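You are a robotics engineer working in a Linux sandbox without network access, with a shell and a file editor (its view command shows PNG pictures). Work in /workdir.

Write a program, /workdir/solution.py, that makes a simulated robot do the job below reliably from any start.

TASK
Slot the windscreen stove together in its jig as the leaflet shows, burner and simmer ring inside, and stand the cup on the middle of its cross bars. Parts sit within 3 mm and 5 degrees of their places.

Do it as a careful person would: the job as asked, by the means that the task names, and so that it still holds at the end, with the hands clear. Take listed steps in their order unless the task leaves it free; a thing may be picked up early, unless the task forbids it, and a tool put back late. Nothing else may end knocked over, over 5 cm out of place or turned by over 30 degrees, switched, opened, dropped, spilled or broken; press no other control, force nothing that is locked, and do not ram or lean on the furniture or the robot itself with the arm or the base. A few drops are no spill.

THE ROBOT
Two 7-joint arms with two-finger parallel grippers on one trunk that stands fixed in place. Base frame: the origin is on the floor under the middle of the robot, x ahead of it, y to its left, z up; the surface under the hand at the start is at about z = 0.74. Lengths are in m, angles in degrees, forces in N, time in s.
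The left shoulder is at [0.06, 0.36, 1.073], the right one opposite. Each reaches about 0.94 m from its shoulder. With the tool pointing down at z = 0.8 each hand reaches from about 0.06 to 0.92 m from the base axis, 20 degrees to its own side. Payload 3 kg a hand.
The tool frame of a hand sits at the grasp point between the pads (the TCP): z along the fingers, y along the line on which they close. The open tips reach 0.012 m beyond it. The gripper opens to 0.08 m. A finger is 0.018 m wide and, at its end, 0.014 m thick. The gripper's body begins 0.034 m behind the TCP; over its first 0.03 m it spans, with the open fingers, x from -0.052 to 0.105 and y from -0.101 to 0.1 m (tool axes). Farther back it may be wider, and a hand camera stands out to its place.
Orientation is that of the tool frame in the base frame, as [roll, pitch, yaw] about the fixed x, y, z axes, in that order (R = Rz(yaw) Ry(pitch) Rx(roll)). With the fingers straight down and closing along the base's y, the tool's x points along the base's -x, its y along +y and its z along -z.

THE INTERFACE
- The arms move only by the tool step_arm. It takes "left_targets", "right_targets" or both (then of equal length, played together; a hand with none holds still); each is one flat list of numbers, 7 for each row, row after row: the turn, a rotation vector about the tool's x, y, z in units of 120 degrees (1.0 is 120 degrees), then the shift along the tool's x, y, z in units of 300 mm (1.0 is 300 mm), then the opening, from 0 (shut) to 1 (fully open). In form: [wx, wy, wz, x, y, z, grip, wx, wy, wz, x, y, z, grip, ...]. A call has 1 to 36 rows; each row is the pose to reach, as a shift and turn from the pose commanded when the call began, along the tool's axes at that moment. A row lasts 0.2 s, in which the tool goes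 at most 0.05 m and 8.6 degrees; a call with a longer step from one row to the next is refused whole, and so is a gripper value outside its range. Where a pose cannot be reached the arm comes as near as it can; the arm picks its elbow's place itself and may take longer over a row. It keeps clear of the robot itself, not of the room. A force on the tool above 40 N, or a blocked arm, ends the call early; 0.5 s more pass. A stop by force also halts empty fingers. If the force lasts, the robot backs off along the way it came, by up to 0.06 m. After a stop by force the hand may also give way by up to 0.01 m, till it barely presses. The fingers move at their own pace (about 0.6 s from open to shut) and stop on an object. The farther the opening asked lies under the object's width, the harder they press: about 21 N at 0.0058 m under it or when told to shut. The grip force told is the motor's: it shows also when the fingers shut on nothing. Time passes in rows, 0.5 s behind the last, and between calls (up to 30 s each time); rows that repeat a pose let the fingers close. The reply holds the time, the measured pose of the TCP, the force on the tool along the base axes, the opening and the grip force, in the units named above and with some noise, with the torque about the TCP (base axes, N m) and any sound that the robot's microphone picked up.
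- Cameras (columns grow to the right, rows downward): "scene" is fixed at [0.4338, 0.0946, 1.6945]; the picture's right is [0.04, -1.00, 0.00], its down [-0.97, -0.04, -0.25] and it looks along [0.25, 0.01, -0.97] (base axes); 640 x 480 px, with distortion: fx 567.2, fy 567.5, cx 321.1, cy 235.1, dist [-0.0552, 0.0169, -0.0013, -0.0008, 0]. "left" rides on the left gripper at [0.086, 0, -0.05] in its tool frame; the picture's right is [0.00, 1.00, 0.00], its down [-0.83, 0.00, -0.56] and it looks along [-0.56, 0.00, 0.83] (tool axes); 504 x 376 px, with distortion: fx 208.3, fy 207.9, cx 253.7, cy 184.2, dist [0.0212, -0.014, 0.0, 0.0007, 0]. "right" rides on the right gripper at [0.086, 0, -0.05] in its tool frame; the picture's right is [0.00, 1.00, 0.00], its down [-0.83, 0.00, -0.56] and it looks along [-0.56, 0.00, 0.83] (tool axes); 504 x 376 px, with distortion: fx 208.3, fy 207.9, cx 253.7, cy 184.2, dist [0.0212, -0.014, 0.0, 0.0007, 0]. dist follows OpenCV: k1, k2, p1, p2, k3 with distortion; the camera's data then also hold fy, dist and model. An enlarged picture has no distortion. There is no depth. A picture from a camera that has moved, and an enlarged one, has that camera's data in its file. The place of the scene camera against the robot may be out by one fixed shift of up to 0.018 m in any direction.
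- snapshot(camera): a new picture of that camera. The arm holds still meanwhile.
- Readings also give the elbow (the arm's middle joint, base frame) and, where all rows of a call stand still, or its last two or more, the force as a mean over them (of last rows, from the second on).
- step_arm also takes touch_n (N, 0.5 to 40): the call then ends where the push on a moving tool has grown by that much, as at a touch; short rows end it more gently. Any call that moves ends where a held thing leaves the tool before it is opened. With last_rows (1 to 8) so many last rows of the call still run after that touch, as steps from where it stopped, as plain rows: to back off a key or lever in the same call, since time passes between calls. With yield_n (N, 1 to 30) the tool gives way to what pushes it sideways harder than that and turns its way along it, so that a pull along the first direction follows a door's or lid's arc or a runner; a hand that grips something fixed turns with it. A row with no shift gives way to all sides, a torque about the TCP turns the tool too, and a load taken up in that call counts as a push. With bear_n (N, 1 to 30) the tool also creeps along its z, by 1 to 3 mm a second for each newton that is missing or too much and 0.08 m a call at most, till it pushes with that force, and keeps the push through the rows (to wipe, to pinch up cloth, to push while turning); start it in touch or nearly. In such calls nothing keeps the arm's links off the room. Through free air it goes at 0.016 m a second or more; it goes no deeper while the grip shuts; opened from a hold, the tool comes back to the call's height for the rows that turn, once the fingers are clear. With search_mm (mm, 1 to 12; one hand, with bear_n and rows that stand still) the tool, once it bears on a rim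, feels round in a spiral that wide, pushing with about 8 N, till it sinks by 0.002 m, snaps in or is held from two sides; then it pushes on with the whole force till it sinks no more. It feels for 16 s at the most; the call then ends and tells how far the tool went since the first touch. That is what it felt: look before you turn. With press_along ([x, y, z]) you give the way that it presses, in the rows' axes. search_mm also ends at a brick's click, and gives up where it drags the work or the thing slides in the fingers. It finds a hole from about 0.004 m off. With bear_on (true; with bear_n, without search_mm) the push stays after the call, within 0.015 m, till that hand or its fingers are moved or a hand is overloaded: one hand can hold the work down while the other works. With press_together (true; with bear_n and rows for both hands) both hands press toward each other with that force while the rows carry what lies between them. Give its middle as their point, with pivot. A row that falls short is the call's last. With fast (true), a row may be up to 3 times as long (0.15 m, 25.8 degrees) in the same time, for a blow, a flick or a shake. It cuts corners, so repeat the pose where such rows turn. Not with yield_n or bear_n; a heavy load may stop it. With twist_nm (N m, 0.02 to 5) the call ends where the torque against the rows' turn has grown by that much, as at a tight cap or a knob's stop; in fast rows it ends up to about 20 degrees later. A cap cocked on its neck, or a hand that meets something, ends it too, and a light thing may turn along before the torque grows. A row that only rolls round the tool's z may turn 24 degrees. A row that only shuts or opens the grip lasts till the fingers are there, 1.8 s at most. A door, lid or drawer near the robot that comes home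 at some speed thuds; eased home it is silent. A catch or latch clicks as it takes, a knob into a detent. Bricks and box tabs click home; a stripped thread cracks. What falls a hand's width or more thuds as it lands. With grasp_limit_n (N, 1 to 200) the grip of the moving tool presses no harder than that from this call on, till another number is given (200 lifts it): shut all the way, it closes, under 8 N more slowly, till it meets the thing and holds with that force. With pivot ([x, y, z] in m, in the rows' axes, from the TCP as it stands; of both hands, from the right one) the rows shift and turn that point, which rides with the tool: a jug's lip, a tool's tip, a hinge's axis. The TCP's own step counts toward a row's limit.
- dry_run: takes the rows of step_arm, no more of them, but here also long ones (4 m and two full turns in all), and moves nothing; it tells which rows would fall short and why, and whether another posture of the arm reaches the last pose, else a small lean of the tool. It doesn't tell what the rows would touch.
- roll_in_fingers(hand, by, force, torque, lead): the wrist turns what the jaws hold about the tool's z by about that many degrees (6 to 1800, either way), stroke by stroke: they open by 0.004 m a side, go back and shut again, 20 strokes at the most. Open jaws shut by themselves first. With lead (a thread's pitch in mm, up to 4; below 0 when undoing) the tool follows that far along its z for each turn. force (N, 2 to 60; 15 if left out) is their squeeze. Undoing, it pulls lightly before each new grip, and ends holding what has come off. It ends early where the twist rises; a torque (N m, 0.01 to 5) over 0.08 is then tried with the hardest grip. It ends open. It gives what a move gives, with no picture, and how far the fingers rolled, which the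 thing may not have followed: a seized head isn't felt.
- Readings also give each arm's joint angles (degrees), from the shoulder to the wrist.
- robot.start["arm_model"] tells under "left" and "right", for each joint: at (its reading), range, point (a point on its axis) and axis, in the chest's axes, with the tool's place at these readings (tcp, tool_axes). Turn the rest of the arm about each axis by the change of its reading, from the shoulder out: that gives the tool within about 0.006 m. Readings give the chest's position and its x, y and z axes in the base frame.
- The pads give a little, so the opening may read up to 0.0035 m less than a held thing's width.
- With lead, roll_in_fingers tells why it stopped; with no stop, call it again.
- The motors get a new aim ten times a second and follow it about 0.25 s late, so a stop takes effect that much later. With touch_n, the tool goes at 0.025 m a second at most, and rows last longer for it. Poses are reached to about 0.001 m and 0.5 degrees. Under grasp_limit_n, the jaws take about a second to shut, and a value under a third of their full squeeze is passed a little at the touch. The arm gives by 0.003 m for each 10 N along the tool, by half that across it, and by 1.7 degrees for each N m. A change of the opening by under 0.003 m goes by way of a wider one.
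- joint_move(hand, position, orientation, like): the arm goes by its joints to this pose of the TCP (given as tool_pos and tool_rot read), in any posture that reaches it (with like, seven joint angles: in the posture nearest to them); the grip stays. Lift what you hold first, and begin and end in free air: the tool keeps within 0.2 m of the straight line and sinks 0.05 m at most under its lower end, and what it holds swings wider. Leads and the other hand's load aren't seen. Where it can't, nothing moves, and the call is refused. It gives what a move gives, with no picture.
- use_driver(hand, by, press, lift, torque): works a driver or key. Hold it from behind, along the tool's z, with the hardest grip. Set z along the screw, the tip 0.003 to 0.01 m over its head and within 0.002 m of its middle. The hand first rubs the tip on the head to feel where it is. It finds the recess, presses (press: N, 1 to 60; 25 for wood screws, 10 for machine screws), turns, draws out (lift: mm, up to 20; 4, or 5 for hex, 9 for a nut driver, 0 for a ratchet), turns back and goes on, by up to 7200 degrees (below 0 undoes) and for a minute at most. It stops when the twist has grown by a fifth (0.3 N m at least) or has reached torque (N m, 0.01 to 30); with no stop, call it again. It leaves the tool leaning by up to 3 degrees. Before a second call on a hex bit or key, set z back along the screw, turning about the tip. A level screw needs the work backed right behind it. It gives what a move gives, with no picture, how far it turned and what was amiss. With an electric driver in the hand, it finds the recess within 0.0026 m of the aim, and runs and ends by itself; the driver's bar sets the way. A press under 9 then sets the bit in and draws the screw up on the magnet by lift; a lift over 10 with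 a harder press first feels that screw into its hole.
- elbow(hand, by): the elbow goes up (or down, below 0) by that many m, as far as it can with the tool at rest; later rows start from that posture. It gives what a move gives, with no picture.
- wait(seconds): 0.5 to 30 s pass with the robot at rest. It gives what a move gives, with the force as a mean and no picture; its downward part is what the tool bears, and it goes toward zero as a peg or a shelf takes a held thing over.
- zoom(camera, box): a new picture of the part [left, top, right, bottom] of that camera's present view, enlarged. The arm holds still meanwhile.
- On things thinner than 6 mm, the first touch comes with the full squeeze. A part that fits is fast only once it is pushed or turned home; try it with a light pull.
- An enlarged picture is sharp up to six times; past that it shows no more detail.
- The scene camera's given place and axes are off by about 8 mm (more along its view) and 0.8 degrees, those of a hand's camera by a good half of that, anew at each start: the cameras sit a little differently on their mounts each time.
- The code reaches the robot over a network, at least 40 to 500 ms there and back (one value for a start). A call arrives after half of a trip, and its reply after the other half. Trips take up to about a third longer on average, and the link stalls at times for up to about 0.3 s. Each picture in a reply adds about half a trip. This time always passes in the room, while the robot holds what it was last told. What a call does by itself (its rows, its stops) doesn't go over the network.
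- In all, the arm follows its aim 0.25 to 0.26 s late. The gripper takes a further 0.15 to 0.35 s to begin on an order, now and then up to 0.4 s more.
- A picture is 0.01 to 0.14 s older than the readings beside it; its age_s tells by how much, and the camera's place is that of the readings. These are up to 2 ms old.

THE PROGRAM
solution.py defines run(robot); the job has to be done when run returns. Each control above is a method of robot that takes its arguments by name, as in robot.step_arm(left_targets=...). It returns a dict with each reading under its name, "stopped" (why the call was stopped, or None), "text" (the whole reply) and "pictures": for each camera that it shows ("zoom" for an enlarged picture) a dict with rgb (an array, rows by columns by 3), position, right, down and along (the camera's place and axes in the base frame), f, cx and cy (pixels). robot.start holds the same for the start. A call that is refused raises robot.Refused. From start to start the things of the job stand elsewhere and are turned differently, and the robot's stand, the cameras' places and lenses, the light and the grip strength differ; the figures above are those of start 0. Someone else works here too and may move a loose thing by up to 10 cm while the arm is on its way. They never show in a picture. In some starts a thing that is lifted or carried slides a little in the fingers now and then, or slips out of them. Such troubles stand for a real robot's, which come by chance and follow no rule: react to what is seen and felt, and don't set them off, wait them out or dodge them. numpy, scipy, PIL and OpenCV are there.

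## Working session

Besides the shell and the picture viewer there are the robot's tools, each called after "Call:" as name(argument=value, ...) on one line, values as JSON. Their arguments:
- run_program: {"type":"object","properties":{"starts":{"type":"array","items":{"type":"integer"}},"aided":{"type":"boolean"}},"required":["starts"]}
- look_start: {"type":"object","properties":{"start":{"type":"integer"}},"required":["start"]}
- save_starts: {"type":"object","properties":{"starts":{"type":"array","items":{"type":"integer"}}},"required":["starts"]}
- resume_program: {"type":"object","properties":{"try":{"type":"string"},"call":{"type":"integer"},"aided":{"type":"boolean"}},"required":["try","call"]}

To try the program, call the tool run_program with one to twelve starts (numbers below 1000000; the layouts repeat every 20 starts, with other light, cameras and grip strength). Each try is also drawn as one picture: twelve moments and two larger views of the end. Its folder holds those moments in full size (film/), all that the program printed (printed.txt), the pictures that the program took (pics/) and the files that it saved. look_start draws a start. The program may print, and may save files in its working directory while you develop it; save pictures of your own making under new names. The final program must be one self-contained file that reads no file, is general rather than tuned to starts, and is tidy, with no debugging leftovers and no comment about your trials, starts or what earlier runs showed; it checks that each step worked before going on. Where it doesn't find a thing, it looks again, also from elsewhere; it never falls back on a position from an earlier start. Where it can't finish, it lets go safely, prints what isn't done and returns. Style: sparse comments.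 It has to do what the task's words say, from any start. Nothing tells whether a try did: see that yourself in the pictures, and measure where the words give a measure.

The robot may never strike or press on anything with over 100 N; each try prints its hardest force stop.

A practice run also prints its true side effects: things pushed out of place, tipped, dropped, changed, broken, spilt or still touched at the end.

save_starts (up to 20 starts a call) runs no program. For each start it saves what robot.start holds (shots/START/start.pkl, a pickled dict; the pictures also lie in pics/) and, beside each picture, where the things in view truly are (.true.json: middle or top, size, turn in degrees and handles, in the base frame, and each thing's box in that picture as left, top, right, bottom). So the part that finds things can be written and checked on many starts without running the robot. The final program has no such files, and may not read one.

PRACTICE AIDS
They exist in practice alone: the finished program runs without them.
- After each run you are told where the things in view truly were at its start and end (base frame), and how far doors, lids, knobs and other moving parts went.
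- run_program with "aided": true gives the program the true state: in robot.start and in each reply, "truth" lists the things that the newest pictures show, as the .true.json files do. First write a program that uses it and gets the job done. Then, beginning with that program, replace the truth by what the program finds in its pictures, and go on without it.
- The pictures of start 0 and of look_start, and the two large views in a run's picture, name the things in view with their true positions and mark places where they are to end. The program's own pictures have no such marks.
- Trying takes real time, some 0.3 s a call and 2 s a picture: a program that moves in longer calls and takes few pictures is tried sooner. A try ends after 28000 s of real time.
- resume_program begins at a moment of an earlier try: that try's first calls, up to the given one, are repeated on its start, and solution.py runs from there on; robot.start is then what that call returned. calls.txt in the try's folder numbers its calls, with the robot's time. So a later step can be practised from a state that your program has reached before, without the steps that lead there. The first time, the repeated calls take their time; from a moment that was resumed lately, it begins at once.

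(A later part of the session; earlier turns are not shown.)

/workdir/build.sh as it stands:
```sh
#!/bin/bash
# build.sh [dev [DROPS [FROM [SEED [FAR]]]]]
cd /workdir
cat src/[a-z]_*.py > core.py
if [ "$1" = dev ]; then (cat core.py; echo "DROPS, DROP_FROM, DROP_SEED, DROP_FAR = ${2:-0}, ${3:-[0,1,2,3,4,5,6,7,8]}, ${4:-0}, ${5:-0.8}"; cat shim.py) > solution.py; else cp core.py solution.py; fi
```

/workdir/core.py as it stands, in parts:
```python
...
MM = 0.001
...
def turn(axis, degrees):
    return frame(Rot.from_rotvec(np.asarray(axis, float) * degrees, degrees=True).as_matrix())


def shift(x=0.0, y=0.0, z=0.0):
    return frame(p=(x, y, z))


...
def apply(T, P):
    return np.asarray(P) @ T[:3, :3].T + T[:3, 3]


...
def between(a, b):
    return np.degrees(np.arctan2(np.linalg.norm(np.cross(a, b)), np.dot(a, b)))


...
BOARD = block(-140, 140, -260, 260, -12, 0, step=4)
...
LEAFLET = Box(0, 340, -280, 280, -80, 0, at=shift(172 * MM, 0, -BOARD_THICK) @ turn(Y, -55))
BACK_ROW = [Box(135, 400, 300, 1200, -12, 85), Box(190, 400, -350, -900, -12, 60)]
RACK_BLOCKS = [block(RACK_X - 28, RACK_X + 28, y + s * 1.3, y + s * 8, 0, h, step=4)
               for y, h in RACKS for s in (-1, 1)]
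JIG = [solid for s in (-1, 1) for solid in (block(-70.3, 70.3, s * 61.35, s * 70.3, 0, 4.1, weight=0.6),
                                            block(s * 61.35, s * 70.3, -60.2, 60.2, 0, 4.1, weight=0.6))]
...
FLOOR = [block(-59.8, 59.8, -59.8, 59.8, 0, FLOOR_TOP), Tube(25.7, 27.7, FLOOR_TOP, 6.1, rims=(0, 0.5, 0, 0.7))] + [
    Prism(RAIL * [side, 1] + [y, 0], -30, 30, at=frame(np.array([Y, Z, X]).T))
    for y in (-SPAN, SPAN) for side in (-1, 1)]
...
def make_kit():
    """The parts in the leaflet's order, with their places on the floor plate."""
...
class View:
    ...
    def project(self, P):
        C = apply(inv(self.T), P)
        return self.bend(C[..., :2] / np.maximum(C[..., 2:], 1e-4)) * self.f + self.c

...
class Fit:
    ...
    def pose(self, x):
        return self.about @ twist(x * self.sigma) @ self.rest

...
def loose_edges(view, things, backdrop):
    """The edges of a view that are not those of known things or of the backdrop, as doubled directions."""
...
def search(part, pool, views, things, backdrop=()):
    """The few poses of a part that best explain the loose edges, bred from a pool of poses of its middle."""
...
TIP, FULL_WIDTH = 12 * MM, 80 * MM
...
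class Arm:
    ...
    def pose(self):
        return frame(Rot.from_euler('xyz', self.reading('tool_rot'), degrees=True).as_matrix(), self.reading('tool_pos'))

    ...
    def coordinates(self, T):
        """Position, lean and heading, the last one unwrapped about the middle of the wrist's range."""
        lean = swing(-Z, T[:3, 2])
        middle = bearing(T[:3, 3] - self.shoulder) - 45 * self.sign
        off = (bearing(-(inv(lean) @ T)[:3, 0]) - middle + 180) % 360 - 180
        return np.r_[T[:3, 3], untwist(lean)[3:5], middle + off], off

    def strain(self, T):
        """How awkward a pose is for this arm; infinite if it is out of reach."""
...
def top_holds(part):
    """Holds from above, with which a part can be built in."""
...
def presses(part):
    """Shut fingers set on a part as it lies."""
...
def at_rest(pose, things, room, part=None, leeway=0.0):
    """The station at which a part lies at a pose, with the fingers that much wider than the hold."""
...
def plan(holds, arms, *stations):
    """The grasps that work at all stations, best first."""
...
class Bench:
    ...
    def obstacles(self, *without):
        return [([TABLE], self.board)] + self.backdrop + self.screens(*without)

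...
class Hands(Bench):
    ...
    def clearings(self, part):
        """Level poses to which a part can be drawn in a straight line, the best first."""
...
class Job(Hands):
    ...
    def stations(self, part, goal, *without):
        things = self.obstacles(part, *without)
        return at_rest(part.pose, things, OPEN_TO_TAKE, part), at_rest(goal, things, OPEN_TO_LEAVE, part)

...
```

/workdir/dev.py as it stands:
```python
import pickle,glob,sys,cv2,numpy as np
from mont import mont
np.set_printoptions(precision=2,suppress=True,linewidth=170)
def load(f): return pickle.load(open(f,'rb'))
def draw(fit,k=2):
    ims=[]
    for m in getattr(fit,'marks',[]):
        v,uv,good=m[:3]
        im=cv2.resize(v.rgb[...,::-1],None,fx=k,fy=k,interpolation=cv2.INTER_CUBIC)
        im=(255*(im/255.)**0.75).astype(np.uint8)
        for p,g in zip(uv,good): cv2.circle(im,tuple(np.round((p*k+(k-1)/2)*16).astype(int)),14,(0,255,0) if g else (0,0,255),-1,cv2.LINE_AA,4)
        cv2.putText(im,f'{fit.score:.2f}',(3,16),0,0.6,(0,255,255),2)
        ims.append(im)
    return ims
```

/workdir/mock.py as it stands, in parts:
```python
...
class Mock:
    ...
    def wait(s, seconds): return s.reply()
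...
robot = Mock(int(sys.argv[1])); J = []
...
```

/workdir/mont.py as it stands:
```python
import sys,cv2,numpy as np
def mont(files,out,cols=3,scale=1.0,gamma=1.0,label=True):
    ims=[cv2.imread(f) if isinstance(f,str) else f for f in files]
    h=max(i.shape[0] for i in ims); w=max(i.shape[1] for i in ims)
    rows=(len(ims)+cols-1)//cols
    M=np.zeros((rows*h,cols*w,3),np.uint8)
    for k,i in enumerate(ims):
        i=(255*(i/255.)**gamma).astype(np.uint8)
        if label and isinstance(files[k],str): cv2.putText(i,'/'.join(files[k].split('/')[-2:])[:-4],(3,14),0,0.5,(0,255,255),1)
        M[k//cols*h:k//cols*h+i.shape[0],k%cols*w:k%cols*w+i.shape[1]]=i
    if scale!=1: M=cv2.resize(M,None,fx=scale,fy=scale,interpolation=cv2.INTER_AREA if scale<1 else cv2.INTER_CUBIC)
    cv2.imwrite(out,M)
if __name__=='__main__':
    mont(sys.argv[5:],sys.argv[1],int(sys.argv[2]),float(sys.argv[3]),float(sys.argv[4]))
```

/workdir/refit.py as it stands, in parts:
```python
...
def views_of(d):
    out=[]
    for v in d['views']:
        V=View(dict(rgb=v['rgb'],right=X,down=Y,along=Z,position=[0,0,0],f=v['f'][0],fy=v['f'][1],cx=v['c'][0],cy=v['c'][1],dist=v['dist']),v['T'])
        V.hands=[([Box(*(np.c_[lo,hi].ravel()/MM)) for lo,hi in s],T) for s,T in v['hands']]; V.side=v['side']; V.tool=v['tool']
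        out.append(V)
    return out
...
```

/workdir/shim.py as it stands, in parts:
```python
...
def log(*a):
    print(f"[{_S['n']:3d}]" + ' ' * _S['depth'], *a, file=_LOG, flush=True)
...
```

View /workdir/tmp/a.png

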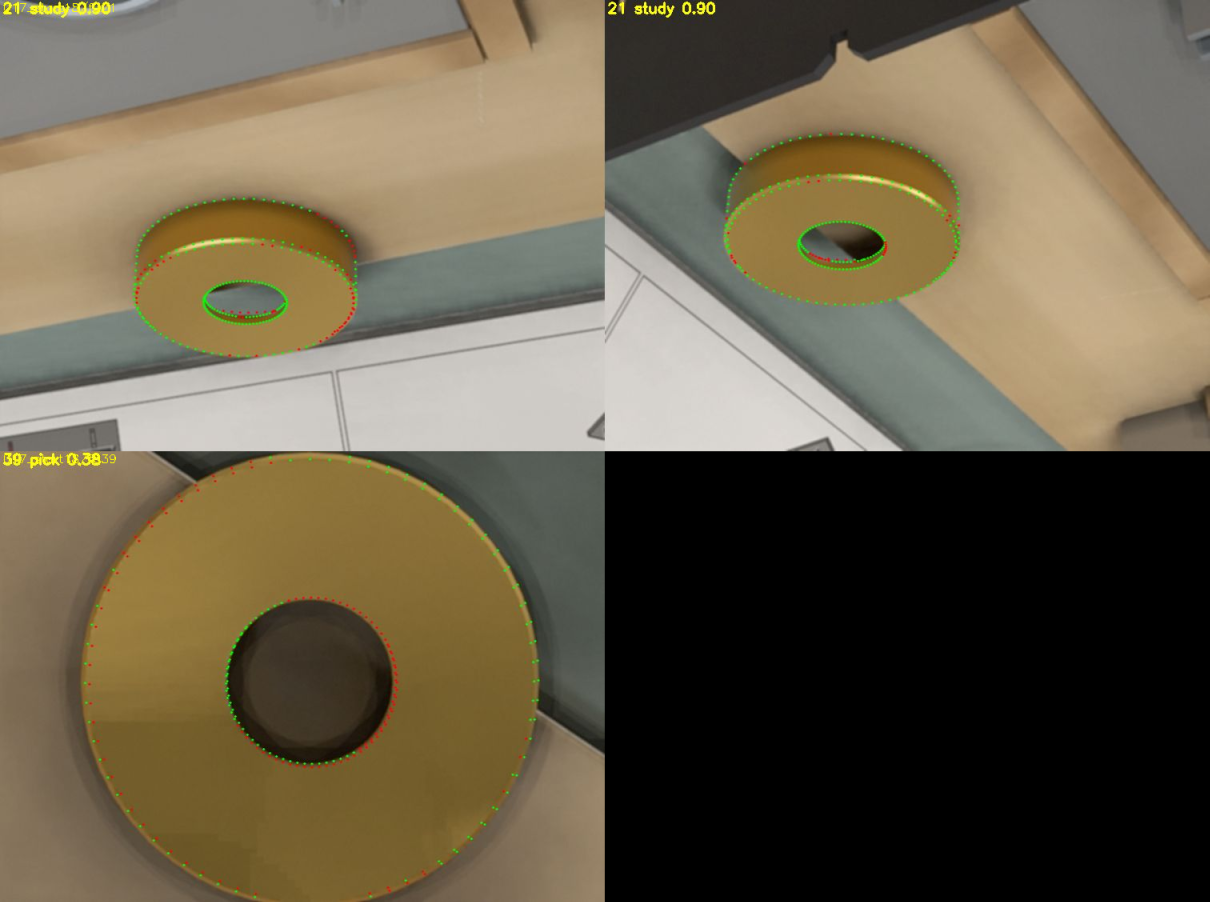

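```bash
cd /workdir; sed -n 190,202p runs/017_start17/calls.txt | cut -c1-260; ls runs/017_start17/pics | tail -45 | head -20 | tr '\n' ' '; sed -n 188,200p runs/017_start17/log.txt | cut -c1-200; grep -h "grip ->" runs/017_*/log.txt | awk '{print $(NF-2), $NF}' | sort | uniq -c | sort -k3,3n -k2,2n | tr '\n' ';'; python3 -c "
from dev import *
s=load('shots/18/start.pkl')
for k in ('left','right'): print(s['arm_model'][k]['range'], s['arm_model'][k]['at'])"
```

```text
190 368.2 s step_arm
191 368.6 s zoom
192 372.6 s dry_run
193 374.6 s step_arm
194 376.1 s step_arm
195 376.5 s zoom
196 381.1 s step_arm
197 383.5 s step_arm
198 384.9 s step_arm
199 387.2 s step_arm
200 388.5 s step_arm
201 391.2 s step_arm
202 393.0 s step_arm
225_zoom.png 230_zoom.json 230_zoom.png 243_zoom.json 243_zoom.png 245_zoom.json 245_zoom.png 250_zoom.json 250_zoom.png 258_zoom.json 258_zoom.png 259_zoom.json 259_zoom.png 270_zoom.json 270_zoom.png 271_zoom.json 271_zoom.png 273_zoom.json 273_zoom.png 275_zoom.json [210]  choose -> right h0 lean 8 span 2 n2 tip [0.0 0.0 -13.5] z [0.1 0.0 -1.0] cost 3.7
[213]  fit66 pick 0.89 m70 0.88/233 d [0.5 -0.8 0.9 -0.6 0.3 -0.0] mid [60.3 -170.8 12.5 -0.6 0.3 -0.1]
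[215]     TRUTH black end wall [-47.9 -0.3 35.0] 0 90.0
[215]  grip -> right width 1.7 of 2.0
[216]     TRUTH brass cross bar [59.7 -171.5 27.0] 0 0.0
[217]  suits -> True
[218]     TRUTH brass cross bar [-0.9 1.6 106.0] 0 90.0
[219]     TRUTH brass cross bar [-0.9 1.6 107.0] 0 90.0
[222]  fit67 measure 0.95 m81 0.97/151 0.92/148 d [-0.2 -0.4 0.1 -0.1 0.2 -0.1] mid [-0.2 1.9 106.2 0.1 0.2 90.3]
[223]     TRUTH brass cross bar [-0.9 0.6 84.0] 0 90.0
[225]     TRUTH brass cross bar [-0.9 0.6 84.0] 1 90.0
[226]     TRUTH brass cross bar [-1.9 0.6 84.0] 0 90.0
[227]     TRUTH brass cross bar [-0.9 0.6 85.0] 0 90.0
      1 1.0 2.0;      1 1.1 2.0;      4 1.2 2.0;      2 1.3 2.0;      4 1.4 2.0;     12 1.5 2.0;      7 1.6 2.0;      7 1.7 2.0;     14 1.8 2.0;     11 1.9 2.0;      3 2.0 2.0;      1 47.1 48.0;      1 47.4 48.0;      1 47.5 48.0;      3 47.6 48.0;      3 47.7 48.0;      1 47.8 48.0;      2 47.9 48.0;      1 52.7 54.0;      2 52.8 54.0;      1 53.0 54.0;      1 53.1 54.0;      3 53.2 54.0;      2 53.3 54.0;      1 53.7 54.0;      2 58.4 59.2;      1 58.5 59.2;      2 58.6 59.2;      3 58.7 59.2;      3 58.9 59.2;      2 59.0 59.2;[[-164.0, 164.0], [-99.0, 99.0], [-164.0, 164.0], [6.0, 174.0], [-164.0, 164.0], [-33.0, 179.0], [-209.0, 119.0]] [-41.25, -19.36, 0.36, 145.5, 0.14, 53.86, -41.0]
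[[-164.0, 164.0], [-99.0, 99.0], [-164.0, 164.0], [6.0, 174.0], [-164.0, 164.0], [-33.0, 179.0], [-209.0, 119.0]] [7.65, 8.16, 4.72, 113.94, -0.79, 57.93, 12.72]
```

```bash
cd /workdir; cat > solution.py <<'EOF'
def run(robot):
    s = robot.start
    print(s['right_width'], s['right_gripper_force'], s['right_tool_pos'], s['text'][-600:])
    for _ in range(3):
        r = robot.wait(seconds=0.5)
        print(r['right_width'], r['right_gripper_force'])
EOF
```

```text
(no output)
```

Call:
resume_program(try="017_start17", call=197)

```text
start 17: the program ran to its end; ended at 388 s after 3 calls; force stops 0; side effects: ss board is still touched; picture: runs/018_start17/film.png
truly, at the start (base frame, m): blue jet burner middle [0.589, 0.095, 0.762], turned 146.0 degrees; brass simmer ring middle [0.598, 0.008, 0.756], turned 56.0 degrees; silver side wall middle [0.805, 0.161, 0.784], turned 0.0 degrees; silver side wall middle [0.805, 0.211, 0.784], turned 0.0 degrees; black end wall middle [0.805, 0.259, 0.784], turned 0.0 degrees; black end wall middle [0.805, -0.081, 0.784], turned 0.0 degrees; brass cross bar middle [0.805, -0.13, 0.764], turned 0.0 degrees; red cross bar middle [0.805, -0.18, 0.764], turned 0.0 degrees; orange banded cup middle [0.859, -0.245, 0.777], turned 167.0 degrees; stove floor plate middle [0.745, 0.04, 0.76], turned -90.0 degrees; slot stove project board middle [0.745, 0.04, 0.752], turned -90.0 degrees; red lead middle [0.684, 0.46, 0.743]; red plug middle [0.802, 0.43, 0.746], turned -90.0 degrees; red plug middle [0.802, 0.49, 0.746], turned -90.0 degrees
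truly, at the end (base frame, m): blue jet burner middle [0.746, 0.04, 0.77], turned 104.0 degrees; brass simmer ring middle [0.747, 0.04, 0.781], turned -4.0 degrees; silver side wall middle [0.743, -0.006, 0.787], turned 0.0 degrees; silver side wall middle [0.743, 0.086, 0.787], turned 0.0 degrees; black end wall middle [0.789, 0.04, 0.787], turned -90.0 degrees; black end wall middle [0.697, 0.041, 0.787], turned 90.0 degrees; brass cross bar middle [0.805, -0.13, 0.764], turned 0.0 degrees; red cross bar middle [0.805, -0.18, 0.764], turned 0.0 degrees; orange banded cup middle [0.859, -0.246, 0.777], turned 167.0 degrees; stove floor plate middle [0.745, 0.04, 0.76], turned -90.0 degrees; slot stove project board middle [0.745, 0.04, 0.752], turned -90.0 degrees; windscreen stove leaflet middle [1.023, 0.019, 0.873], turned -87.0 degrees; yellow match box middle [0.995, -0.375, 0.748], turned -75.0 degrees; spool of copper wire middle [1.085, -0.34, 0.764], turned -76.0 degrees; red lead middle [0.684, 0.46, 0.743]; tin of stove black middle [0.96, -0.475, 0.755], turned -71.0 degrees
0.0161 28.6 [0.8028, -0.13, 0.7728] t_joint angles: [-73.1, -28.8, 77.5, 132.3, 54.0, 54.0, -79.3]
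left_elbow: [0.0962, 0.2072, 1.3586]
right_tool_pos: [0.8028, -0.13, 0.7728]
right_tool_rot: [-180.0, 15.0, -180.0]
right_ft_force: [-0.2, 1.6, 0.8]
right_mean force: [0.15, 0.26, 0.02]
right_moment: [-0.04, 0.02, 0.01]
right_width: 0.0161
right_gripper_force: 28.6
right_joint angles: [12.6, 59.0, 6.4, 76.2, -18.1, 31.6, 29.5]
right_elbow: [0.364, -0.2842, 1.1619]
right joints allow a turn about the tool's z of: [120.0, -260.0]
chest position: [-0.0001, -0.0001, 1.073]
chest axes: [[1.0, 0.0, 0.0], [0.0, 1.0, 0.0], [0.0, 0.0, 1.0]]
0.0161 29.1
0.0161 29.4
0.0161 29.8
```

```bash
cd /workdir; cat > t18.py <<'EOF'
import sys; sys.argv=['x','18']
from mock import *
j=Job(robot); j.board=robot.board
for p,q in zip(j.kit,robot.kit): p.pose=q.pose.copy()
j.kit[0].pose=j.board@j.kit[0].goal; j.kit[0].placed=True
ring=j.kit[1]; print(ring.centre-j.board[:3,3]); goal=j.board@ring.goal
for ph in (0,5,10):
  ring.pose=ring.pose@turn(Z,5); t=time.time()
  take,put=j.stations(ring,goal)
  for g in itertools.islice(plan(top_holds(ring),j.arms,take),10):
    W=ring.pose@g.tools[0]; print(g.arm.side,f'{g.arm.coordinates(W)[0][5]:.0f} off {g.arm.coordinates(W)[1]:.0f} lean {between(-Z,W[:3,2]):.0f} tip {apply(g.tools[0],[0,0,TIP])[2]/MM:.1f} strain {g.arm.strain(W):.1f} cost {g.cost:.1f}')
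  print(time.time()-t)
t=time.time(); C=j.clearings(ring); print(len(C),time.time()-t,[((apply(T,ring.middle)-ring.centre)/MM).round() for T in C[:40:4]])
things=j.obstacles(ring); t=time.time()
for g in itertools.islice(plan(presses(ring),j.arms,at_rest(ring.pose,things,0)),10):
    W=ring.pose@g.tools[0]; print(g.arm.side,f'{g.arm.coordinates(W)[0][5]:.0f} lean {between(-Z,W[:3,2]):.0f} cost {g.cost:.1f}')
print(time.time()-t)
EOF
./build.sh dev; OMP_NUM_THREADS=1 python3 t18.py
```

```text
[ 0.13 -0.02  0.01]
right 215 off 148 lean 31 tip 6.1 strain 3.5 cost 9.0
right 215 off 148 lean 31 tip 7.7 strain 3.4 cost 9.7
right 170 off 102 lean 44 tip 7.7 strain 2.1 cost 11.9
1.1500580310821533
1.0565602779388428
right 210 off 143 lean 31 tip 6.1 strain 3.2 cost 9.3
right 210 off 143 lean 31 tip 7.7 strain 3.2 cost 10.0
right 165 off 97 lean 44 tip 7.7 strain 2.2 cost 11.6
1.1346192359924316
56 0.5744075775146484 [array([-6., 15.,  0.]), array([-9., 22.,  0.]), array([-11.,  26.,   0.]), array([-14.,  14.,   0.]), array([-16.,   0.,   0.]), array([-17., -17.,   0.]), array([-15., -37.,   0.]), array([-20.,  20.,   0.]), array([-22.,   9.,   0.]), array([-23.,  23.,   0.])]
0.05339646339416504
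```

```bash
cd /workdir; grep -vE "TRUTH (blue|brass sim|orange)" runs/017_start9/log.txt | sed -n '45,260p' | grep -E "build_in|lower|inspect|measure|TRUTH (stove|silver|black)|step_arm|calibr" | cut -c1-190 | awk 'length>0' | head -120; grep calibrate runs/017_*/log.txt | grep -v fit | cut -c1-120
```

```text
[ 72]  fit44 measure 0.88 m149 0.86/264 0.88/211 d [-0.2 -0.1 -0.0 0.1 -0.1 -0.0] mid [1.6 -1.5 65.3 -0.3 -0.0 60.0]
[ 74]  step_arm left 16 {'touch_n': 6} F [0.0, -0.1, 4.5] w 0.053 t 138.2 []
[ 74]     TRUTH stove floor plate [0.0 0.6 7.9] 0 -90.0
[ 74]  lower -> gap -0.61 off [0.5 0.5 -0.6 0.3 -0.1 0.5]
[ 79]  fit45 inspect 0.93 m187 0.86/257 0.99/242 d [0.2 0.1 0.3 0.0 0.4 0.0] mid [-0.7 1.0 28.7 0.1 0.5 60.5]
[ 79] build_in first side wall t 143.1 real 187
[ 90]     TRUTH silver side wall [60.3 119.5 31.9] 0 0.0
[ 91]     TRUTH silver side wall [60.3 119.5 32.9] 0 0.0
[ 93]     TRUTH silver side wall [-0.1 -49.4 66.9] 0 0.0
[ 95]     TRUTH silver side wall [0.9 -48.4 66.9] 0 0.0
[ 96]     TRUTH silver side wall [0.9 -49.4 66.9] 0 0.0
[ 97]  fit48 measure 0.57 m12 0.83/339 0.26/315 d [0.1 0.8 0.0 0.9 0.4 -0.5] mid [0.7 -48.3 80.4 -1.1 0.4 0.4]
[ 99]  fit49 measure 0.57 m13 0.81/355 0.32/347 d [0.4 0.1 4.4 0.5 -0.3 -0.2] mid [0.6 -48.8 76.1 -0.6 -0.4 0.1]
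[ 99]  fit50 measure 0.88 m185 0.89/332 0.88/369 d [-0.9 -0.2 1.3 0.1 0.7 -0.1] mid [0.5 -49.1 66.6 -0.3 -0.1 0.0]
[ 99]  fit51 measure 0.88 m185 0.89/332 0.88/369 d [-0.5 -0.2 3.5 0.1 -0.4 -0.1] mid [0.5 -49.1 66.6 -0.3 -0.1 0.0]
[101]     TRUTH silver side wall [-0.1 -45.4 82.9] 0 0.0
[103]  fit52 measure 0.92 m206 0.88/331 0.95/374 d [0.1 0.0 0.2 -0.1 -0.0 0.0] mid [-0.4 -45.2 83.4 0.2 -0.0 0.0]
[104]     TRUTH silver side wall [-1.1 -45.4 54.9] 0 0.0
[105]     TRUTH silver side wall [-0.1 -44.4 54.9] 0 0.0
[106]     TRUTH silver side wall [-0.1 -45.4 54.9] 0 0.0
[107]  step_arm left 17 {'touch_n': 6} F [-0.6, 1.6, 2.2] w 0.0016 t 182.1 []
[107]     TRUTH silver side wall [1.9 -45.4 34.9] 0 0.0
[107]  lower -> gap -0.20 off [1.2 -0.0 -0.2 0.0 -0.0 0.1]
[108]     TRUTH silver side wall [0.9 -45.4 34.9] 1 0.0
[112]  fit53 inspect 0.93 m203 0.98/283 0.90/437 d [0.4 0.8 0.2 -1.3 0.0 -0.2] mid [1.5 -45.3 35.0 -1.3 -0.0 -0.1]
[112] build_in second side wall t 186.6 real 262
[122]     TRUTH silver side wall [60.4 169.5 31.9] 0 0.0
[123]     TRUTH silver side wall [59.4 169.5 47.9] 0 0.0
[124]     TRUTH silver side wall [59.4 169.5 48.9] 0 0.0
[125]     TRUTH silver side wall [0.1 44.6 80.9] 0 0.0
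[127]     TRUTH silver side wall [0.1 45.6 80.9] 0 0.0
[127]  fit56 measure 0.88 m172 0.91/336 0.84/333 d [0.1 -0.1 -1.0 0.0 0.0 -0.0] mid [-0.6 44.8 82.2 -0.4 0.1 -0.0]
[128]     TRUTH silver side wall [0.1 45.6 53.9] 0 0.0
[129]     TRUTH silver side wall [1.1 45.6 52.9] 0 0.0
[130]     TRUTH silver side wall [0.1 46.6 54.9] 0 0.0
[131]  step_arm left 17 {'touch_n': 6} F [-0.7, -2.4, 3.6] w 0.0018 t 216.3 []
[131]     TRUTH silver side wall [2.1 46.6 34.9] 0 0.0
[131]  lower -> gap 1.08 off [1.7 0.5 1.1 -0.2 -0.0 -0.0]
[136]  fit57 inspect 0.92 m238 0.98/405 0.87/440 d [-0.1 -0.4 -0.2 0.3 0.0 0.0] mid [1.5 46.1 35.9 0.1 -0.0 0.0]
[136] build_in first end wall t 221.0 real 329
[145]     TRUTH black end wall [60.6 219.5 31.8] 0 0.0
[146]     TRUTH black end wall [59.6 219.5 46.8] 0 0.0
[147]     TRUTH black end wall [60.6 219.5 46.8] 0 0.0
[148]     TRUTH black end wall [49.0 1.5 132.9] 0 -90.0
[150]  fit60 measure 0.90 m194 0.97/329 0.82/400 d [-0.3 -0.2 -0.2 0.0 0.3 0.0] mid [48.7 1.6 133.3 0.3 0.2 -90.0]
[151]     TRUTH black end wall [47.0 1.5 103.9] 0 -90.0
[152]     TRUTH black end wall [47.0 0.5 103.9] 1 -90.0
[153]     TRUTH black end wall [49.0 0.5 103.9] 0 -89.0
[155]     TRUTH black end wall [48.0 0.5 103.9] 0 -90.0
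[156]  step_arm left 31 {'touch_n': 6} F [-0.9, 0.3, 5.2] w 0.0017 t 256.0 []
[156]     TRUTH silver side wall [-0.1 -45.4 34.9] 0 0.0
[156]     TRUTH silver side wall [-0.9 46.6 34.9] 0 0.0
[156]     TRUTH black end wall [46.0 -0.5 34.9] 0 -89.0
[156]  lower -> gap -0.09 off [0.3 -0.5 -0.1 -0.2 0.3 0.3]
[157]     TRUTH silver side wall [-0.1 -46.4 34.9] 0 0.0
[157]     TRUTH silver side wall [-0.9 45.6 34.9] 0 0.0
[161]  fit61 inspect 0.90 m165 0.95/348 0.86/255 d [-0.2 -0.4 0.5 -0.2 -0.5 -0.1] mid [45.3 -0.2 35.4 -0.5 0.2 -89.8]
[161] build_in second end wall t 260.7 real 412
[172]     TRUTH black end wall [59.7 -120.5 31.9] 0 0.0
[173]     TRUTH black end wall [59.7 -119.5 48.9] 0 0.0
[174]     TRUTH black end wall [59.7 -120.5 47.9] 0 0.0
[175]     TRUTH black end wall [-43.0 0.7 131.9] 0 90.0
[179]  fit64 measure 0.88 m169 0.91/366 0.83/316 d [-0.3 -0.3 -0.2 0.1 -0.1 -0.1] mid [-43.2 1.1 132.1 -0.1 0.1 90.4]
[180]     TRUTH black end wall [-45.0 0.7 103.9] 0 90.0
[181]  step_arm right 31 {'touch_n': 6} F [0.0, -0.7, 4.7] w 0.0018 t 298.7 []
[181]     TRUTH silver side wall [0.1 46.6 34.9] 0 0.0
[181]     TRUTH black end wall [-46.0 -0.3 34.9] 0 90.0
[181]  lower -> gap 0.28 off [0.0 -0.8 0.3 -0.0 0.0 -0.1]
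[186]  fit65 inspect 0.85 m136 0.85/312 0.85/304 d [0.4 0.5 -0.1 0.2 -0.2 0.0] mid [-45.7 0.5 35.2 0.3 0.0 89.9]
[186] build_in brass cross bar t 303.3 real 502
[197]     TRUTH silver side wall [0.1 45.6 34.9] 0 0.0
[202]  fit68 measure 0.95 m97 0.98/150 0.92/157 d [-0.4 -0.3 0.3 -0.0 0.2 0.0] mid [3.0 1.7 104.5 -0.3 0.0 89.9]
[206]  step_arm right 16 {'touch_n': 6} F [0.2, 0.3, 0.6] w 0.0015 t 335.4 ['stopped in row 16 (right hand): touch']
[206]     TRUTH silver side wall [-1.1 -46.4 34.9] 0 0.0
[206]     TRUTH black end wall [45.0 -0.5 34.9] 2 -90.0
[206]     TRUTH black end wall [-47.0 -0.3 34.9] 2 90.0
[206]  lower -> gap 0.08 off [0.8 0.9 0.1 0.1 -0.1 -0.2]
[207]     TRUTH silver side wall [-1.1 -46.4 34.9] 1 0.0
[211]  fit69 inspect 0.95 m146 0.96/213 0.91/224 d [-0.4 -0.0 0.4 -0.4 -0.0 0.0] mid [-0.8 0.4 67.4 -0.1 -0.3 89.8]
[211] build_in red cross bar t 340.4 real 556
[226]  fit72 measure 0.44 m-27 0.24/192 0.78/119 d [-1.8 0.0 0.4 0.2 -1.5 0.1] mid [5.8 0.6 114.4 -0.3 -1.4 -0.1]
[228]  fit73 measure 0.53 m-6 0.27/192 0.80/173 d [-1.9 -0.2 0.6 0.5 -1.4 0.2] mid [5.9 0.3 114.3 -0.6 -1.2 -0.3]
[228]  fit74 measure 0.87 m96 0.86/201 0.87/157 d [8.3 -0.4 -0.9 0.8 -1.6 -0.1] mid [6.8 -0.1 104.7 -0.9 -3.0 0.1]
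[228]  fit75 measure 0.91 m109 0.87/201 0.94/159 d [4.2 -0.4 1.0 -0.1 -1.0 -0.1] mid [6.5 0.1 104.9 -0.0 -3.1 0.1]
[228]  fit76 measure 0.55 m-1 0.35/211 0.87/116 d [-1.0 -0.5 -4.2 0.9 3.3 -0.0] mid [54.6 -0.9 70.9 -1.0 33.5 -0.3]
[228]  fit77 measure 0.54 m-2 0.36/211 0.88/115 d [-0.7 -0.4 -4.5 1.0 3.5 -0.0] mid [54.7 -1.0 70.8 -1.0 33.5 -0.3]
[232]  fit78 measure 0.92 m109 0.89/199 0.93/159 d [0.3 0.0 -0.3 -0.3 -0.1 -0.0] mid [-0.1 -0.0 116.1 0.3 -0.3 0.1]
[234]     TRUTH silver side wall [-2.1 -46.4 34.9] 1 0.0
[234]     TRUTH silver side wall [-1.9 45.6 34.9] 1 0.0
[234]  lower -> gap -0.27 off [-1.6 -1.3 -0.3 0.1 0.2 0.1]
[235]     TRUTH silver side wall [-1.9 45.6 34.9] 0 0.0
[239]  fit79 inspect 0.96 m137 0.96/191 0.96/212 d [-0.4 0.3 -0.1 -0.2 -0.2 0.0] mid [-1.9 -1.0 66.7 -0.1 0.1 0.1]
[239] build_in cup t 376.9 real 612
[259]  fit82 measure 0.73 m69 0.83/293 0.56/188 d [0.1 -0.2 -0.3 -0.2 0.8 0.0] mid [-2.1 -2.0 146.7 1.1 0.1 15.1]
[262]  step_arm left 8 {'touch_n': 6} F [0.1, -0.9, 0.7] w 0.0589 t 415.4 ['stopped in row 8 (left hand): touch']
[262]  lower -> gap 1.16 off [0.0 1.1 1.2 -0.4 0.1 -0.4]
[263]     TRUTH silver side wall [-2.1 -46.4 34.9] 0 0.0
[267]  fit83 inspect 0.70 m75 0.80/291 0.58/294 d [0.1 -0.0 0.1 0.7 -0.3 0.0] mid [-0.1 1.3 111.2 0.3 -0.2 14.6]
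runs/017_start0/log.txt:[ 18] calibrate -> (True, '[694.9 90.3 753.1 -0.0 0.0 -0.0]')
runs/017_start1/log.txt:[ 18] calibrate -> (True, '[745.0 90.4 752.1 0.0 -0.0 -0.0]')
runs/017_start10/log.txt:[ 18] calibrate -> (True, '[644.8 40.2 752.8 0.0 0.0 0.1]')
runs/017_start17/log.txt:[ 18] calibrate -> (True, '[744.9 40.4 752.0 -0.0 0.0 0.1]')
runs/017_start18/log.txt:[ 18] calibrate -> (True, '[745.2 -9.8 752.7 0.0 -0.0 -0.1]')
runs/017_start2/log.txt:[ 18] calibrate -> (True, '[695.1 40.1 752.4 0.0 0.0 0.1]')
runs/017_start4/log.txt:[ 18] calibrate -> (True, '[695.1 -109.6 751.9 0.0 -0.0 -0.0]')
runs/017_start5/log.txt:[ 18] calibrate -> (True, '[744.9 40.3 751.7 0.0 0.0 -0.1]')
runs/017_start6/log.txt:[ 18] calibrate -> (True, '[645.0 -59.8 753.1 0.0 0.0 -0.1]')
runs/017_start7/log.txt:[ 18] calibrate -> (True, '[644.9 40.2 752.1 -0.0 0.0 -0.0]')
runs/017_start8/log.txt:[ 18] calibrate -> (True, '[645.1 -59.9 752.8 0.0 0.0 0.2]')
runs/017_start9/log.txt:[ 18] calibrate -> (True, '[645.0 40.4 752.1 0.0 0.0 0.1]')
```

```bash
cd /workdir; python3 - <<'EOF'
import re,glob,collections,numpy as np
S=collections.defaultdict(list)
for f in glob.glob('runs/017_*/log.txt'):
    part=None; L=open(f).read().split('\n'); best=None
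    for l in L:
        m=re.search(r'(build_in|set_aside|study) ([a-z ]+?) (t|\[)',l)
        if m and '->' not in l and 'fit' not in l: 
            if m[1]!='study': cur=m[2]
            part=m[2]
        m=re.search(r'fit\d+ (\w+) ([\d.]+)',l)
        if m:
            if m[1]=='study': best=max(best or 0,float(m[2]))
            elif m[1]!='calibrate': S[(m[1],cur.split()[-2] if 'wall' in cur else cur.split()[-1])].append(float(m[2]))
        if 'study ->' in l and best: S[('study',part.split()[-2] if 'wall' in part else part.split()[-1])].append(best); best=None
for k in sorted(S): print(k,len(S[k]),np.sort(S[k])[:14],np.median(S[k]))
EOF
```

```text
('inspect', 'bar') 20 [0.87 0.88 0.9  0.93 0.93 0.93 0.94 0.94 0.94 0.95 0.95 0.95 0.95 0.96] 0.95
('inspect', 'burner') 12 [0.8  0.83 0.83 0.83 0.83 0.84 0.85 0.86 0.88 0.88 0.89 0.93] 0.845
('inspect', 'cup') 13 [0.7  0.7  0.72 0.72 0.73 0.74 0.75 0.76 0.77 0.78 0.8  0.92 0.97] 0.75
('inspect', 'end') 22 [0.77 0.8  0.85 0.85 0.85 0.86 0.86 0.86 0.87 0.87 0.88 0.88 0.88 0.89] 0.88
('inspect', 'ring') 11 [0.75 0.78 0.82 0.82 0.83 0.84 0.86 0.89 0.9  0.93 0.94] 0.84
('inspect', 'side') 22 [0.82 0.85 0.85 0.86 0.86 0.87 0.87 0.87 0.87 0.89 0.9  0.9  0.91 0.91] 0.9
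('measure', 'bar') 27 [0.44 0.53 0.54 0.55 0.8  0.87 0.88 0.88 0.88 0.89 0.89 0.9  0.9  0.91] 0.91
('measure', 'burner') 15 [0.69 0.71 0.76 0.76 0.76 0.81 0.81 0.82 0.83 0.83 0.83 0.83 0.84 0.84] 0.82
('measure', 'cup') 20 [0.16 0.18 0.22 0.22 0.65 0.69 0.71 0.72 0.73 0.73 0.73 0.73 0.74 0.77] 0.73
('measure', 'end') 28 [0.58 0.64 0.69 0.7  0.71 0.73 0.8  0.81 0.84 0.84 0.85 0.85 0.86 0.86] 0.86
('measure', 'ring') 11 [0.84 0.84 0.86 0.86 0.86 0.86 0.88 0.88 0.88 0.91 0.91] 0.86
('measure', 'side') 42 [0.38 0.42 0.44 0.45 0.45 0.51 0.53 0.57 0.57 0.85 0.86 0.86 0.87 0.87] 0.89
('pick', 'bar') 21 [0.87 0.89 0.9  0.9  0.9  0.91 0.95 0.95 0.97 0.97 0.99 0.99 0.99 0.99] 0.99
('pick', 'burner') 13 [0.   0.79 0.81 0.82 0.83 0.83 0.83 0.85 0.85 0.85 0.86 0.86 0.98] 0.83
('pick', 'cup') 16 [0.14 0.71 0.72 0.75 0.76 0.79 0.79 0.8  0.8  0.82 0.82 0.83 0.86 0.86] 0.8
('pick', 'end') 22 [0.85 0.87 0.87 0.89 0.9  0.91 0.91 0.92 0.93 0.93 0.93 0.93 0.94 0.94] 0.93
('pick', 'ring') 14 [0.23 0.28 0.38 0.56 0.62 0.63 0.65 0.72 0.73 0.78 0.79 0.81 0.82 0.84] 0.685
('pick', 'side') 22 [0.7  0.72 0.72 0.77 0.79 0.82 0.82 0.83 0.85 0.86 0.88 0.88 0.91 0.92] 0.88
('study', 'bar') 26 [0.83 0.85 0.88 0.88 0.89 0.91 0.91 0.91 0.93 0.93 0.94 0.94 0.95 0.95] 0.95
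('study', 'burner') 30 [0.28 0.61 0.71 0.71 0.75 0.76 0.76 0.77 0.77 0.78 0.8  0.8  0.8  0.81] 0.81
('study', 'cup') 27 [0.35 0.71 0.75 0.77 0.79 0.79 0.8  0.81 0.82 0.82 0.82 0.83 0.83 0.84] 0.84
('study', 'end') 22 [0.85 0.86 0.86 0.87 0.87 0.87 0.88 0.9  0.9  0.9  0.9  0.9  0.9  0.91] 0.9
('study', 'ring') 44 [0.35 0.36 0.44 0.68 0.68 0.7  0.71 0.71 0.72 0.75 0.77 0.78 0.79 0.79] 0.855
('study', 'side') 22 [0.78 0.82 0.84 0.84 0.85 0.88 0.89 0.9  0.9  0.9  0.91 0.91 0.91 0.91] 0.91
```

```bash
cd /workdir; sed -n 1,40p runs/017_start6/log.txt | cut -c1-200; grep -A12 "study simmer ring" runs/017_start1/log.txt | head -24 | cut -c1-200
```

```text
[  0] drops {}
[ 18] calibrate -> (True, '[645.0 -59.8 753.1 0.0 0.0 -0.1]')
[ 18] study cup [-141.6 24.5 23.8] 0.035 0 t 33.6 real 39
[ 22]  search 1 cup 32250 0.7s
[ 22]  fit17 study 0.85 m144 0.86/304 0.82/277 d [0.5 -0.8 2.4 -1.3 1.8 0.0] mid [-154.4 22.0 28.4 -3.1 -24.0 11.3]
[ 22]  fit18 study 0.84 m138 0.86/304 0.79/277 d [-0.4 0.2 -0.5 -1.1 -0.4 0.0] mid [-154.4 22.0 28.5 -4.4 -23.8 17.6]
[ 22]  fit19 study 0.60 m18 0.52/234 0.70/206 d [-0.8 -0.6 -2.6 0.7 1.2 0.0] mid [-154.3 22.3 28.8 -15.8 154.6 -3.4]
[ 22]  fit20 study 0.62 m24 0.53/234 0.74/206 d [0.2 0.4 0.2 0.7 -1.1 0.0] mid [-154.3 22.2 28.8 -24.3 153.7 -5.3]
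[ 22] study -> [-154.4 22.0 28.4 -3.1 -24.0 11.3]
[ 22] study simmer ring [126.5 15.7 -1.1] 0.035 0 t 42.0 real 50
[ 26]  search 2 simmer ring 32250 0.7s
[ 26]  fit21 study 0.37 m-82 0.45/271 0.28/305 d [0.3 1.9 -2.8 -8.4 -1.0 0.0] mid [117.8 14.9 11.5 76.8 128.8 35.6]
[ 26]  fit22 study 0.44 m-39 0.42/231 0.43/231 d [0.6 0.2 0.9 -1.2 5.1 0.0] mid [119.8 15.3 6.0 75.5 149.8 34.9]
[ 26]  fit23 study 0.30 m-119 0.31/248 0.26/259 d [0.8 -0.6 -5.5 3.2 -0.2 0.0] mid [120.2 15.5 4.3 -19.0 -20.4 115.5]
[ 26]  fit24 study 0.36 m-85 0.43/266 0.29/299 d [-0.2 2.1 -2.6 -6.3 -0.9 0.0] mid [117.7 14.9 11.5 77.3 128.1 36.0]
[ 26]  fit25 study 0.31 m-109 0.35/235 0.23/236 d [-0.7 0.5 -4.4 -4.2 -2.2 0.0] mid [119.9 15.3 4.4 15.6 -21.6 -61.7]
[ 26]  fit26 study 0.39 m-80 0.42/268 0.35/271 d [-0.7 0.7 -2.5 -4.5 0.6 0.0] mid [120.7 16.0 4.8 17.0 -10.4 -54.0]
[ 26]  fit27 study 0.33 m-88 0.38/245 0.23/268 d [-0.6 -1.3 0.2 8.0 6.2 0.0] mid [118.5 15.0 9.4 -129.6 80.3 -37.3]
[ 26]  fit28 study 0.31 m-110 0.35/234 0.24/239 d [-0.2 0.6 -4.8 -4.7 0.2 0.0] mid [120.2 15.5 4.3 18.7 -20.7 -61.5]
[ 26] study -> False
[ 26] study simmer ring [151.6 33.2 -1.1] 0.035 0 t 50.0 real 61
[ 30]  search 3 simmer ring 32250 0.6s
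[ 30]  fit29 study 0.34 m-106 0.33/268 0.33/278 d [0.2 0.4 -0.4 -3.7 3.2 0.0] mid [119.6 15.5 6.3 18.2 -6.4 -54.2]
[ 30]  fit30 study 0.29 m-126 0.36/283 0.22/309 d [1.3 -1.5 -4.8 4.4 -1.7 0.0] mid [117.8 11.9 13.9 -89.8 126.4 4.3]
[ 30]  fit31 study 0.35 m-95 0.36/251 0.32/250 d [1.8 -0.1 -3.2 -4.0 -3.9 0.0] mid [121.5 14.8 4.0 17.3 -16.5 -56.3]
[ 30]  fit32 study 0.31 m-115 0.42/281 0.22/310 d [1.0 -2.1 -4.8 1.7 -1.9 0.0] mid [117.8 11.5 14.0 -92.6 122.1 5.5]
[ 30]  fit33 study 0.31 m-111 0.41/275 0.20/297 d [1.1 3.7 -0.9 8.4 2.6 0.0] mid [121.0 18.1 8.7 80.3 154.8 19.9]
[ 30]  fit34 study 0.33 m-105 0.42/265 0.25/267 d [-0.6 -0.9 -5.1 3.4 2.2 0.0] mid [119.8 15.5 4.8 7.5 -18.4 71.3]
[ 30]  fit35 study 0.31 m-99 0.28/266 0.35/277 d [-0.2 0.7 -3.1 -6.9 -2.1 0.0] mid [118.8 15.1 9.9 73.9 137.6 37.9]
[ 30]  fit36 study 0.33 m-106 0.41/263 0.25/263 d [-0.2 -1.1 -5.3 4.5 1.6 0.0] mid [119.9 15.6 4.9 7.4 -21.6 74.3]
[ 30] study -> False
[ 30] study simmer ring [70.0 0.0 -0.0] 0.15 0 t 58.0 real 76
[ 36]  search 4 simmer ring 245000 2.5s
[ 36]  fit37 study 0.95 m298 0.85/284 1.00/268 0.97/274 d [1.0 -0.3 -1.3 -9.9 2.4 0.0] mid [119.9 15.3 6.0 2.1 -0.4 -36.6]
[ 36]  fit38 study 0.94 m298 0.83/284 1.00/270 0.97/280 d [0.7 -0.1 -2.8 -10.8 3.9 0.0] mid [119.9 15.2 6.2 1.8 -0.7 -41.7]
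[ 36]  fit39 study 0.56 m7 0.41/307 0.53/276 0.71/280 d [-0.3 1.2 -1.5 -1.5 -0.1 0.0] mid [119.9 16.5 9.1 54.4 164.0 18.3]
[ 36]  fit40 study 0.56 m7 0.42/305 0.53/275 0.71/283 d [0.1 1.5 0.1 -0.7 1.8 0.0] mid [119.8 16.6 9.2 61.1 161.1 17.8]
[ 36] study -> [119.9 15.3 6.0 2.1 -0.4 -36.6]
[ 36] study simmer ring [119.9 15.3 6.0] 0.035 2 t 71.3 real 95
[ 40]  fit41 study 0.85 m160 0.86/283 0.83/285 d [-0.2 -0.1 0.3 -2.4 -0.3 0.0] mid [119.7 15.3 6.3 -0.4 0.1 -36.6]
[ 22] study simmer ring [39.7 664.9 -0.2] 0.035 0 t 37.9 real 47
[ 26]  search 2 simmer ring 32250 0.7s
[ 26]  fit21 study 0.11 m-153 0.26/125 0.07/296 d [-1.0 1.0 0.5 3.4 0.7 0.0] mid [12.5 681.4 8.7 52.2 -55.2 108.1]
[ 26]  fit22 study 0.19 m-141 0.30/222 0.13/296 d [-3.2 6.7 3.1 -3.9 -3.4 0.0] mid [8.6 677.0 5.8 51.7 -65.6 102.0]
[ 26]  fit23 study 0.11 m-150 0.23/125 0.07/296 d [-6.0 -0.4 5.5 0.9 -0.7 0.0] mid [16.8 676.0 7.5 52.5 -58.4 106.6]
[ 26]  fit24 study 0.22 m-129 0.44/220 0.12/295 d [3.3 -2.3 2.4 0.3 -0.5 0.0] mid [6.9 675.5 7.5 68.5 26.6 -31.0]
[ 26]  fit25 study 0.15 m-173 0.20/231 0.11/312 d [-2.4 -3.6 0.9 6.9 -5.4 0.0] mid [15.0 685.4 12.4 -97.1 58.3 50.8]
[ 26]  fit26 study 0.13 m-183 0.19/229 0.09/314 d [-0.2 -4.7 1.5 6.7 -8.3 0.0] mid [16.6 685.8 10.5 -94.6 55.3 52.7]
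[ 26]  fit27 study 0.21 m-146 0.34/230 0.10/310 d [-3.9 -2.6 -2.5 11.9 -5.0 0.0] mid [14.1 682.5 15.4 -93.4 59.0 47.5]
[ 26]  fit28 study 0.36 m-81 0.69/227 0.09/309 d [-2.6 -2.2 -2.2 -3.2 -1.0 0.0] mid [6.4 675.8 8.0 -41.1 -120.5 -90.8]
[ 26] study -> False
[ 26] study simmer ring [21.7 268.8 -0.1] 0.035 0 t 45.6 real 58
[ 30]  search 3 simmer ring 32250 0.6s
[ 30]  fit29 study 0.81 m139 0.89/279 0.71/297 d [-0.4 -0.3 0.6 -0.2 2.4 0.0] mid [23.0 271.8 2.6 -10.9 -21.6 -127.2]
[ 30]  fit30 study 0.79 m129 0.87/279 0.70/297 d [0.0 0.0 0.7 -2.2 4.1 0.0] mid [23.0 271.8 2.6 -10.7 -22.0 -128.6]
[ 30]  fit31 study 0.80 m131 0.86/278 0.70/297 d [-1.1 -0.7 0.2 -8.9 6.8 0.0] mid [23.0 271.8 2.6 -12.1 -20.6 -119.9]
[ 30]  fit32 study 0.48 m-35 0.42/316 0.53/292 d [0.3 -0.3 0.0 -0.1 3.1 0.0] mid [22.9 271.6 2.0 146.2 70.3 -11.4]
[ 30]  fit33 study 0.47 m-36 0.43/316 0.51/294 d [-0.0 -0.1 -0.1 1.8 4.9 0.0] mid [22.9 271.6 2.0 146.8 68.5 -11.1]
[ 30]  fit34 study 0.37 m-87 0.14/316 0.59/292 d [-1.2 2.1 0.8 -1.6 -2.0 0.0] mid [24.3 268.3 3.4 129.2 73.7 -16.6]
[ 30] study -> [23.0 271.8 2.6 -10.9 -21.6 -127.2]
[ 30] build_in burner t 53.5 real 68
[ 30]  study burner [-173.2 45.0 8.9] 0.035 0 t 53.5 real 68
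[ 34]   search 4 burner 32250 0.6s
[ 34]   fit35 study 0.85 m156 0.83/280 0.85/280 d [-0.0 0.1 1.1 3.6 -1.2 0.0] mid [-163.1 18.1 9.7 -23.1 -3.8 166.3]
```

```bash
cd /workdir; cat > ts.py <<'EOF'
from core import *
from dev import *
from refit import views_of
import core,time
def case(f):
    d=load(f); kit=make_kit(); part=kit[d['part']]; B=d['board']
    others=[([BOARD]+RACK_BLOCKS+JIG,B),(FLOOR,B)]+[(p.solids,T) for p,T in zip(kit,d['poses']) if T is not None and p is not part]
    return d,part,views_of(d),others,[([LEAFLET]+BACK_ROW,B)]
def show(part,views,others,back,poses):
    ims=[]
    for v in views:
        F=loose_edges(v,others,back); m=np.linalg.norm(F,axis=2)
        im=(255*(v.rgb[...,::-1]/255.)**.7*.6).astype(np.uint8); im[...,2]=np.maximum(im[...,2],(m*255).astype(np.uint8))
        for T,c in zip(poses,[(0,255,0),(0,255,255),(255,255,0),(255,0,255)]):
            for loop in part.sketch: cv2.polylines(im,[np.round(v.project(apply(T@shift(*part.middle),loop))).astype(np.int32)],True,c,1)
        ims.append(im)
    return ims
if __name__=='__main__':
    ims=[]
    for f in sys.argv[1:]:
        d,part,views,others,back=case(f); ims+=show(part,views,others,back,d['found'])
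    mont(ims,'tmp/a.png',len(views) if len(sys.argv)==2 else 2 if len(views)==2 else 3,1.2)
EOF
python3 ts.py runs/017_start6/s002.pkl runs/017_start6/s003.pkl
```

```text
(no output)
```

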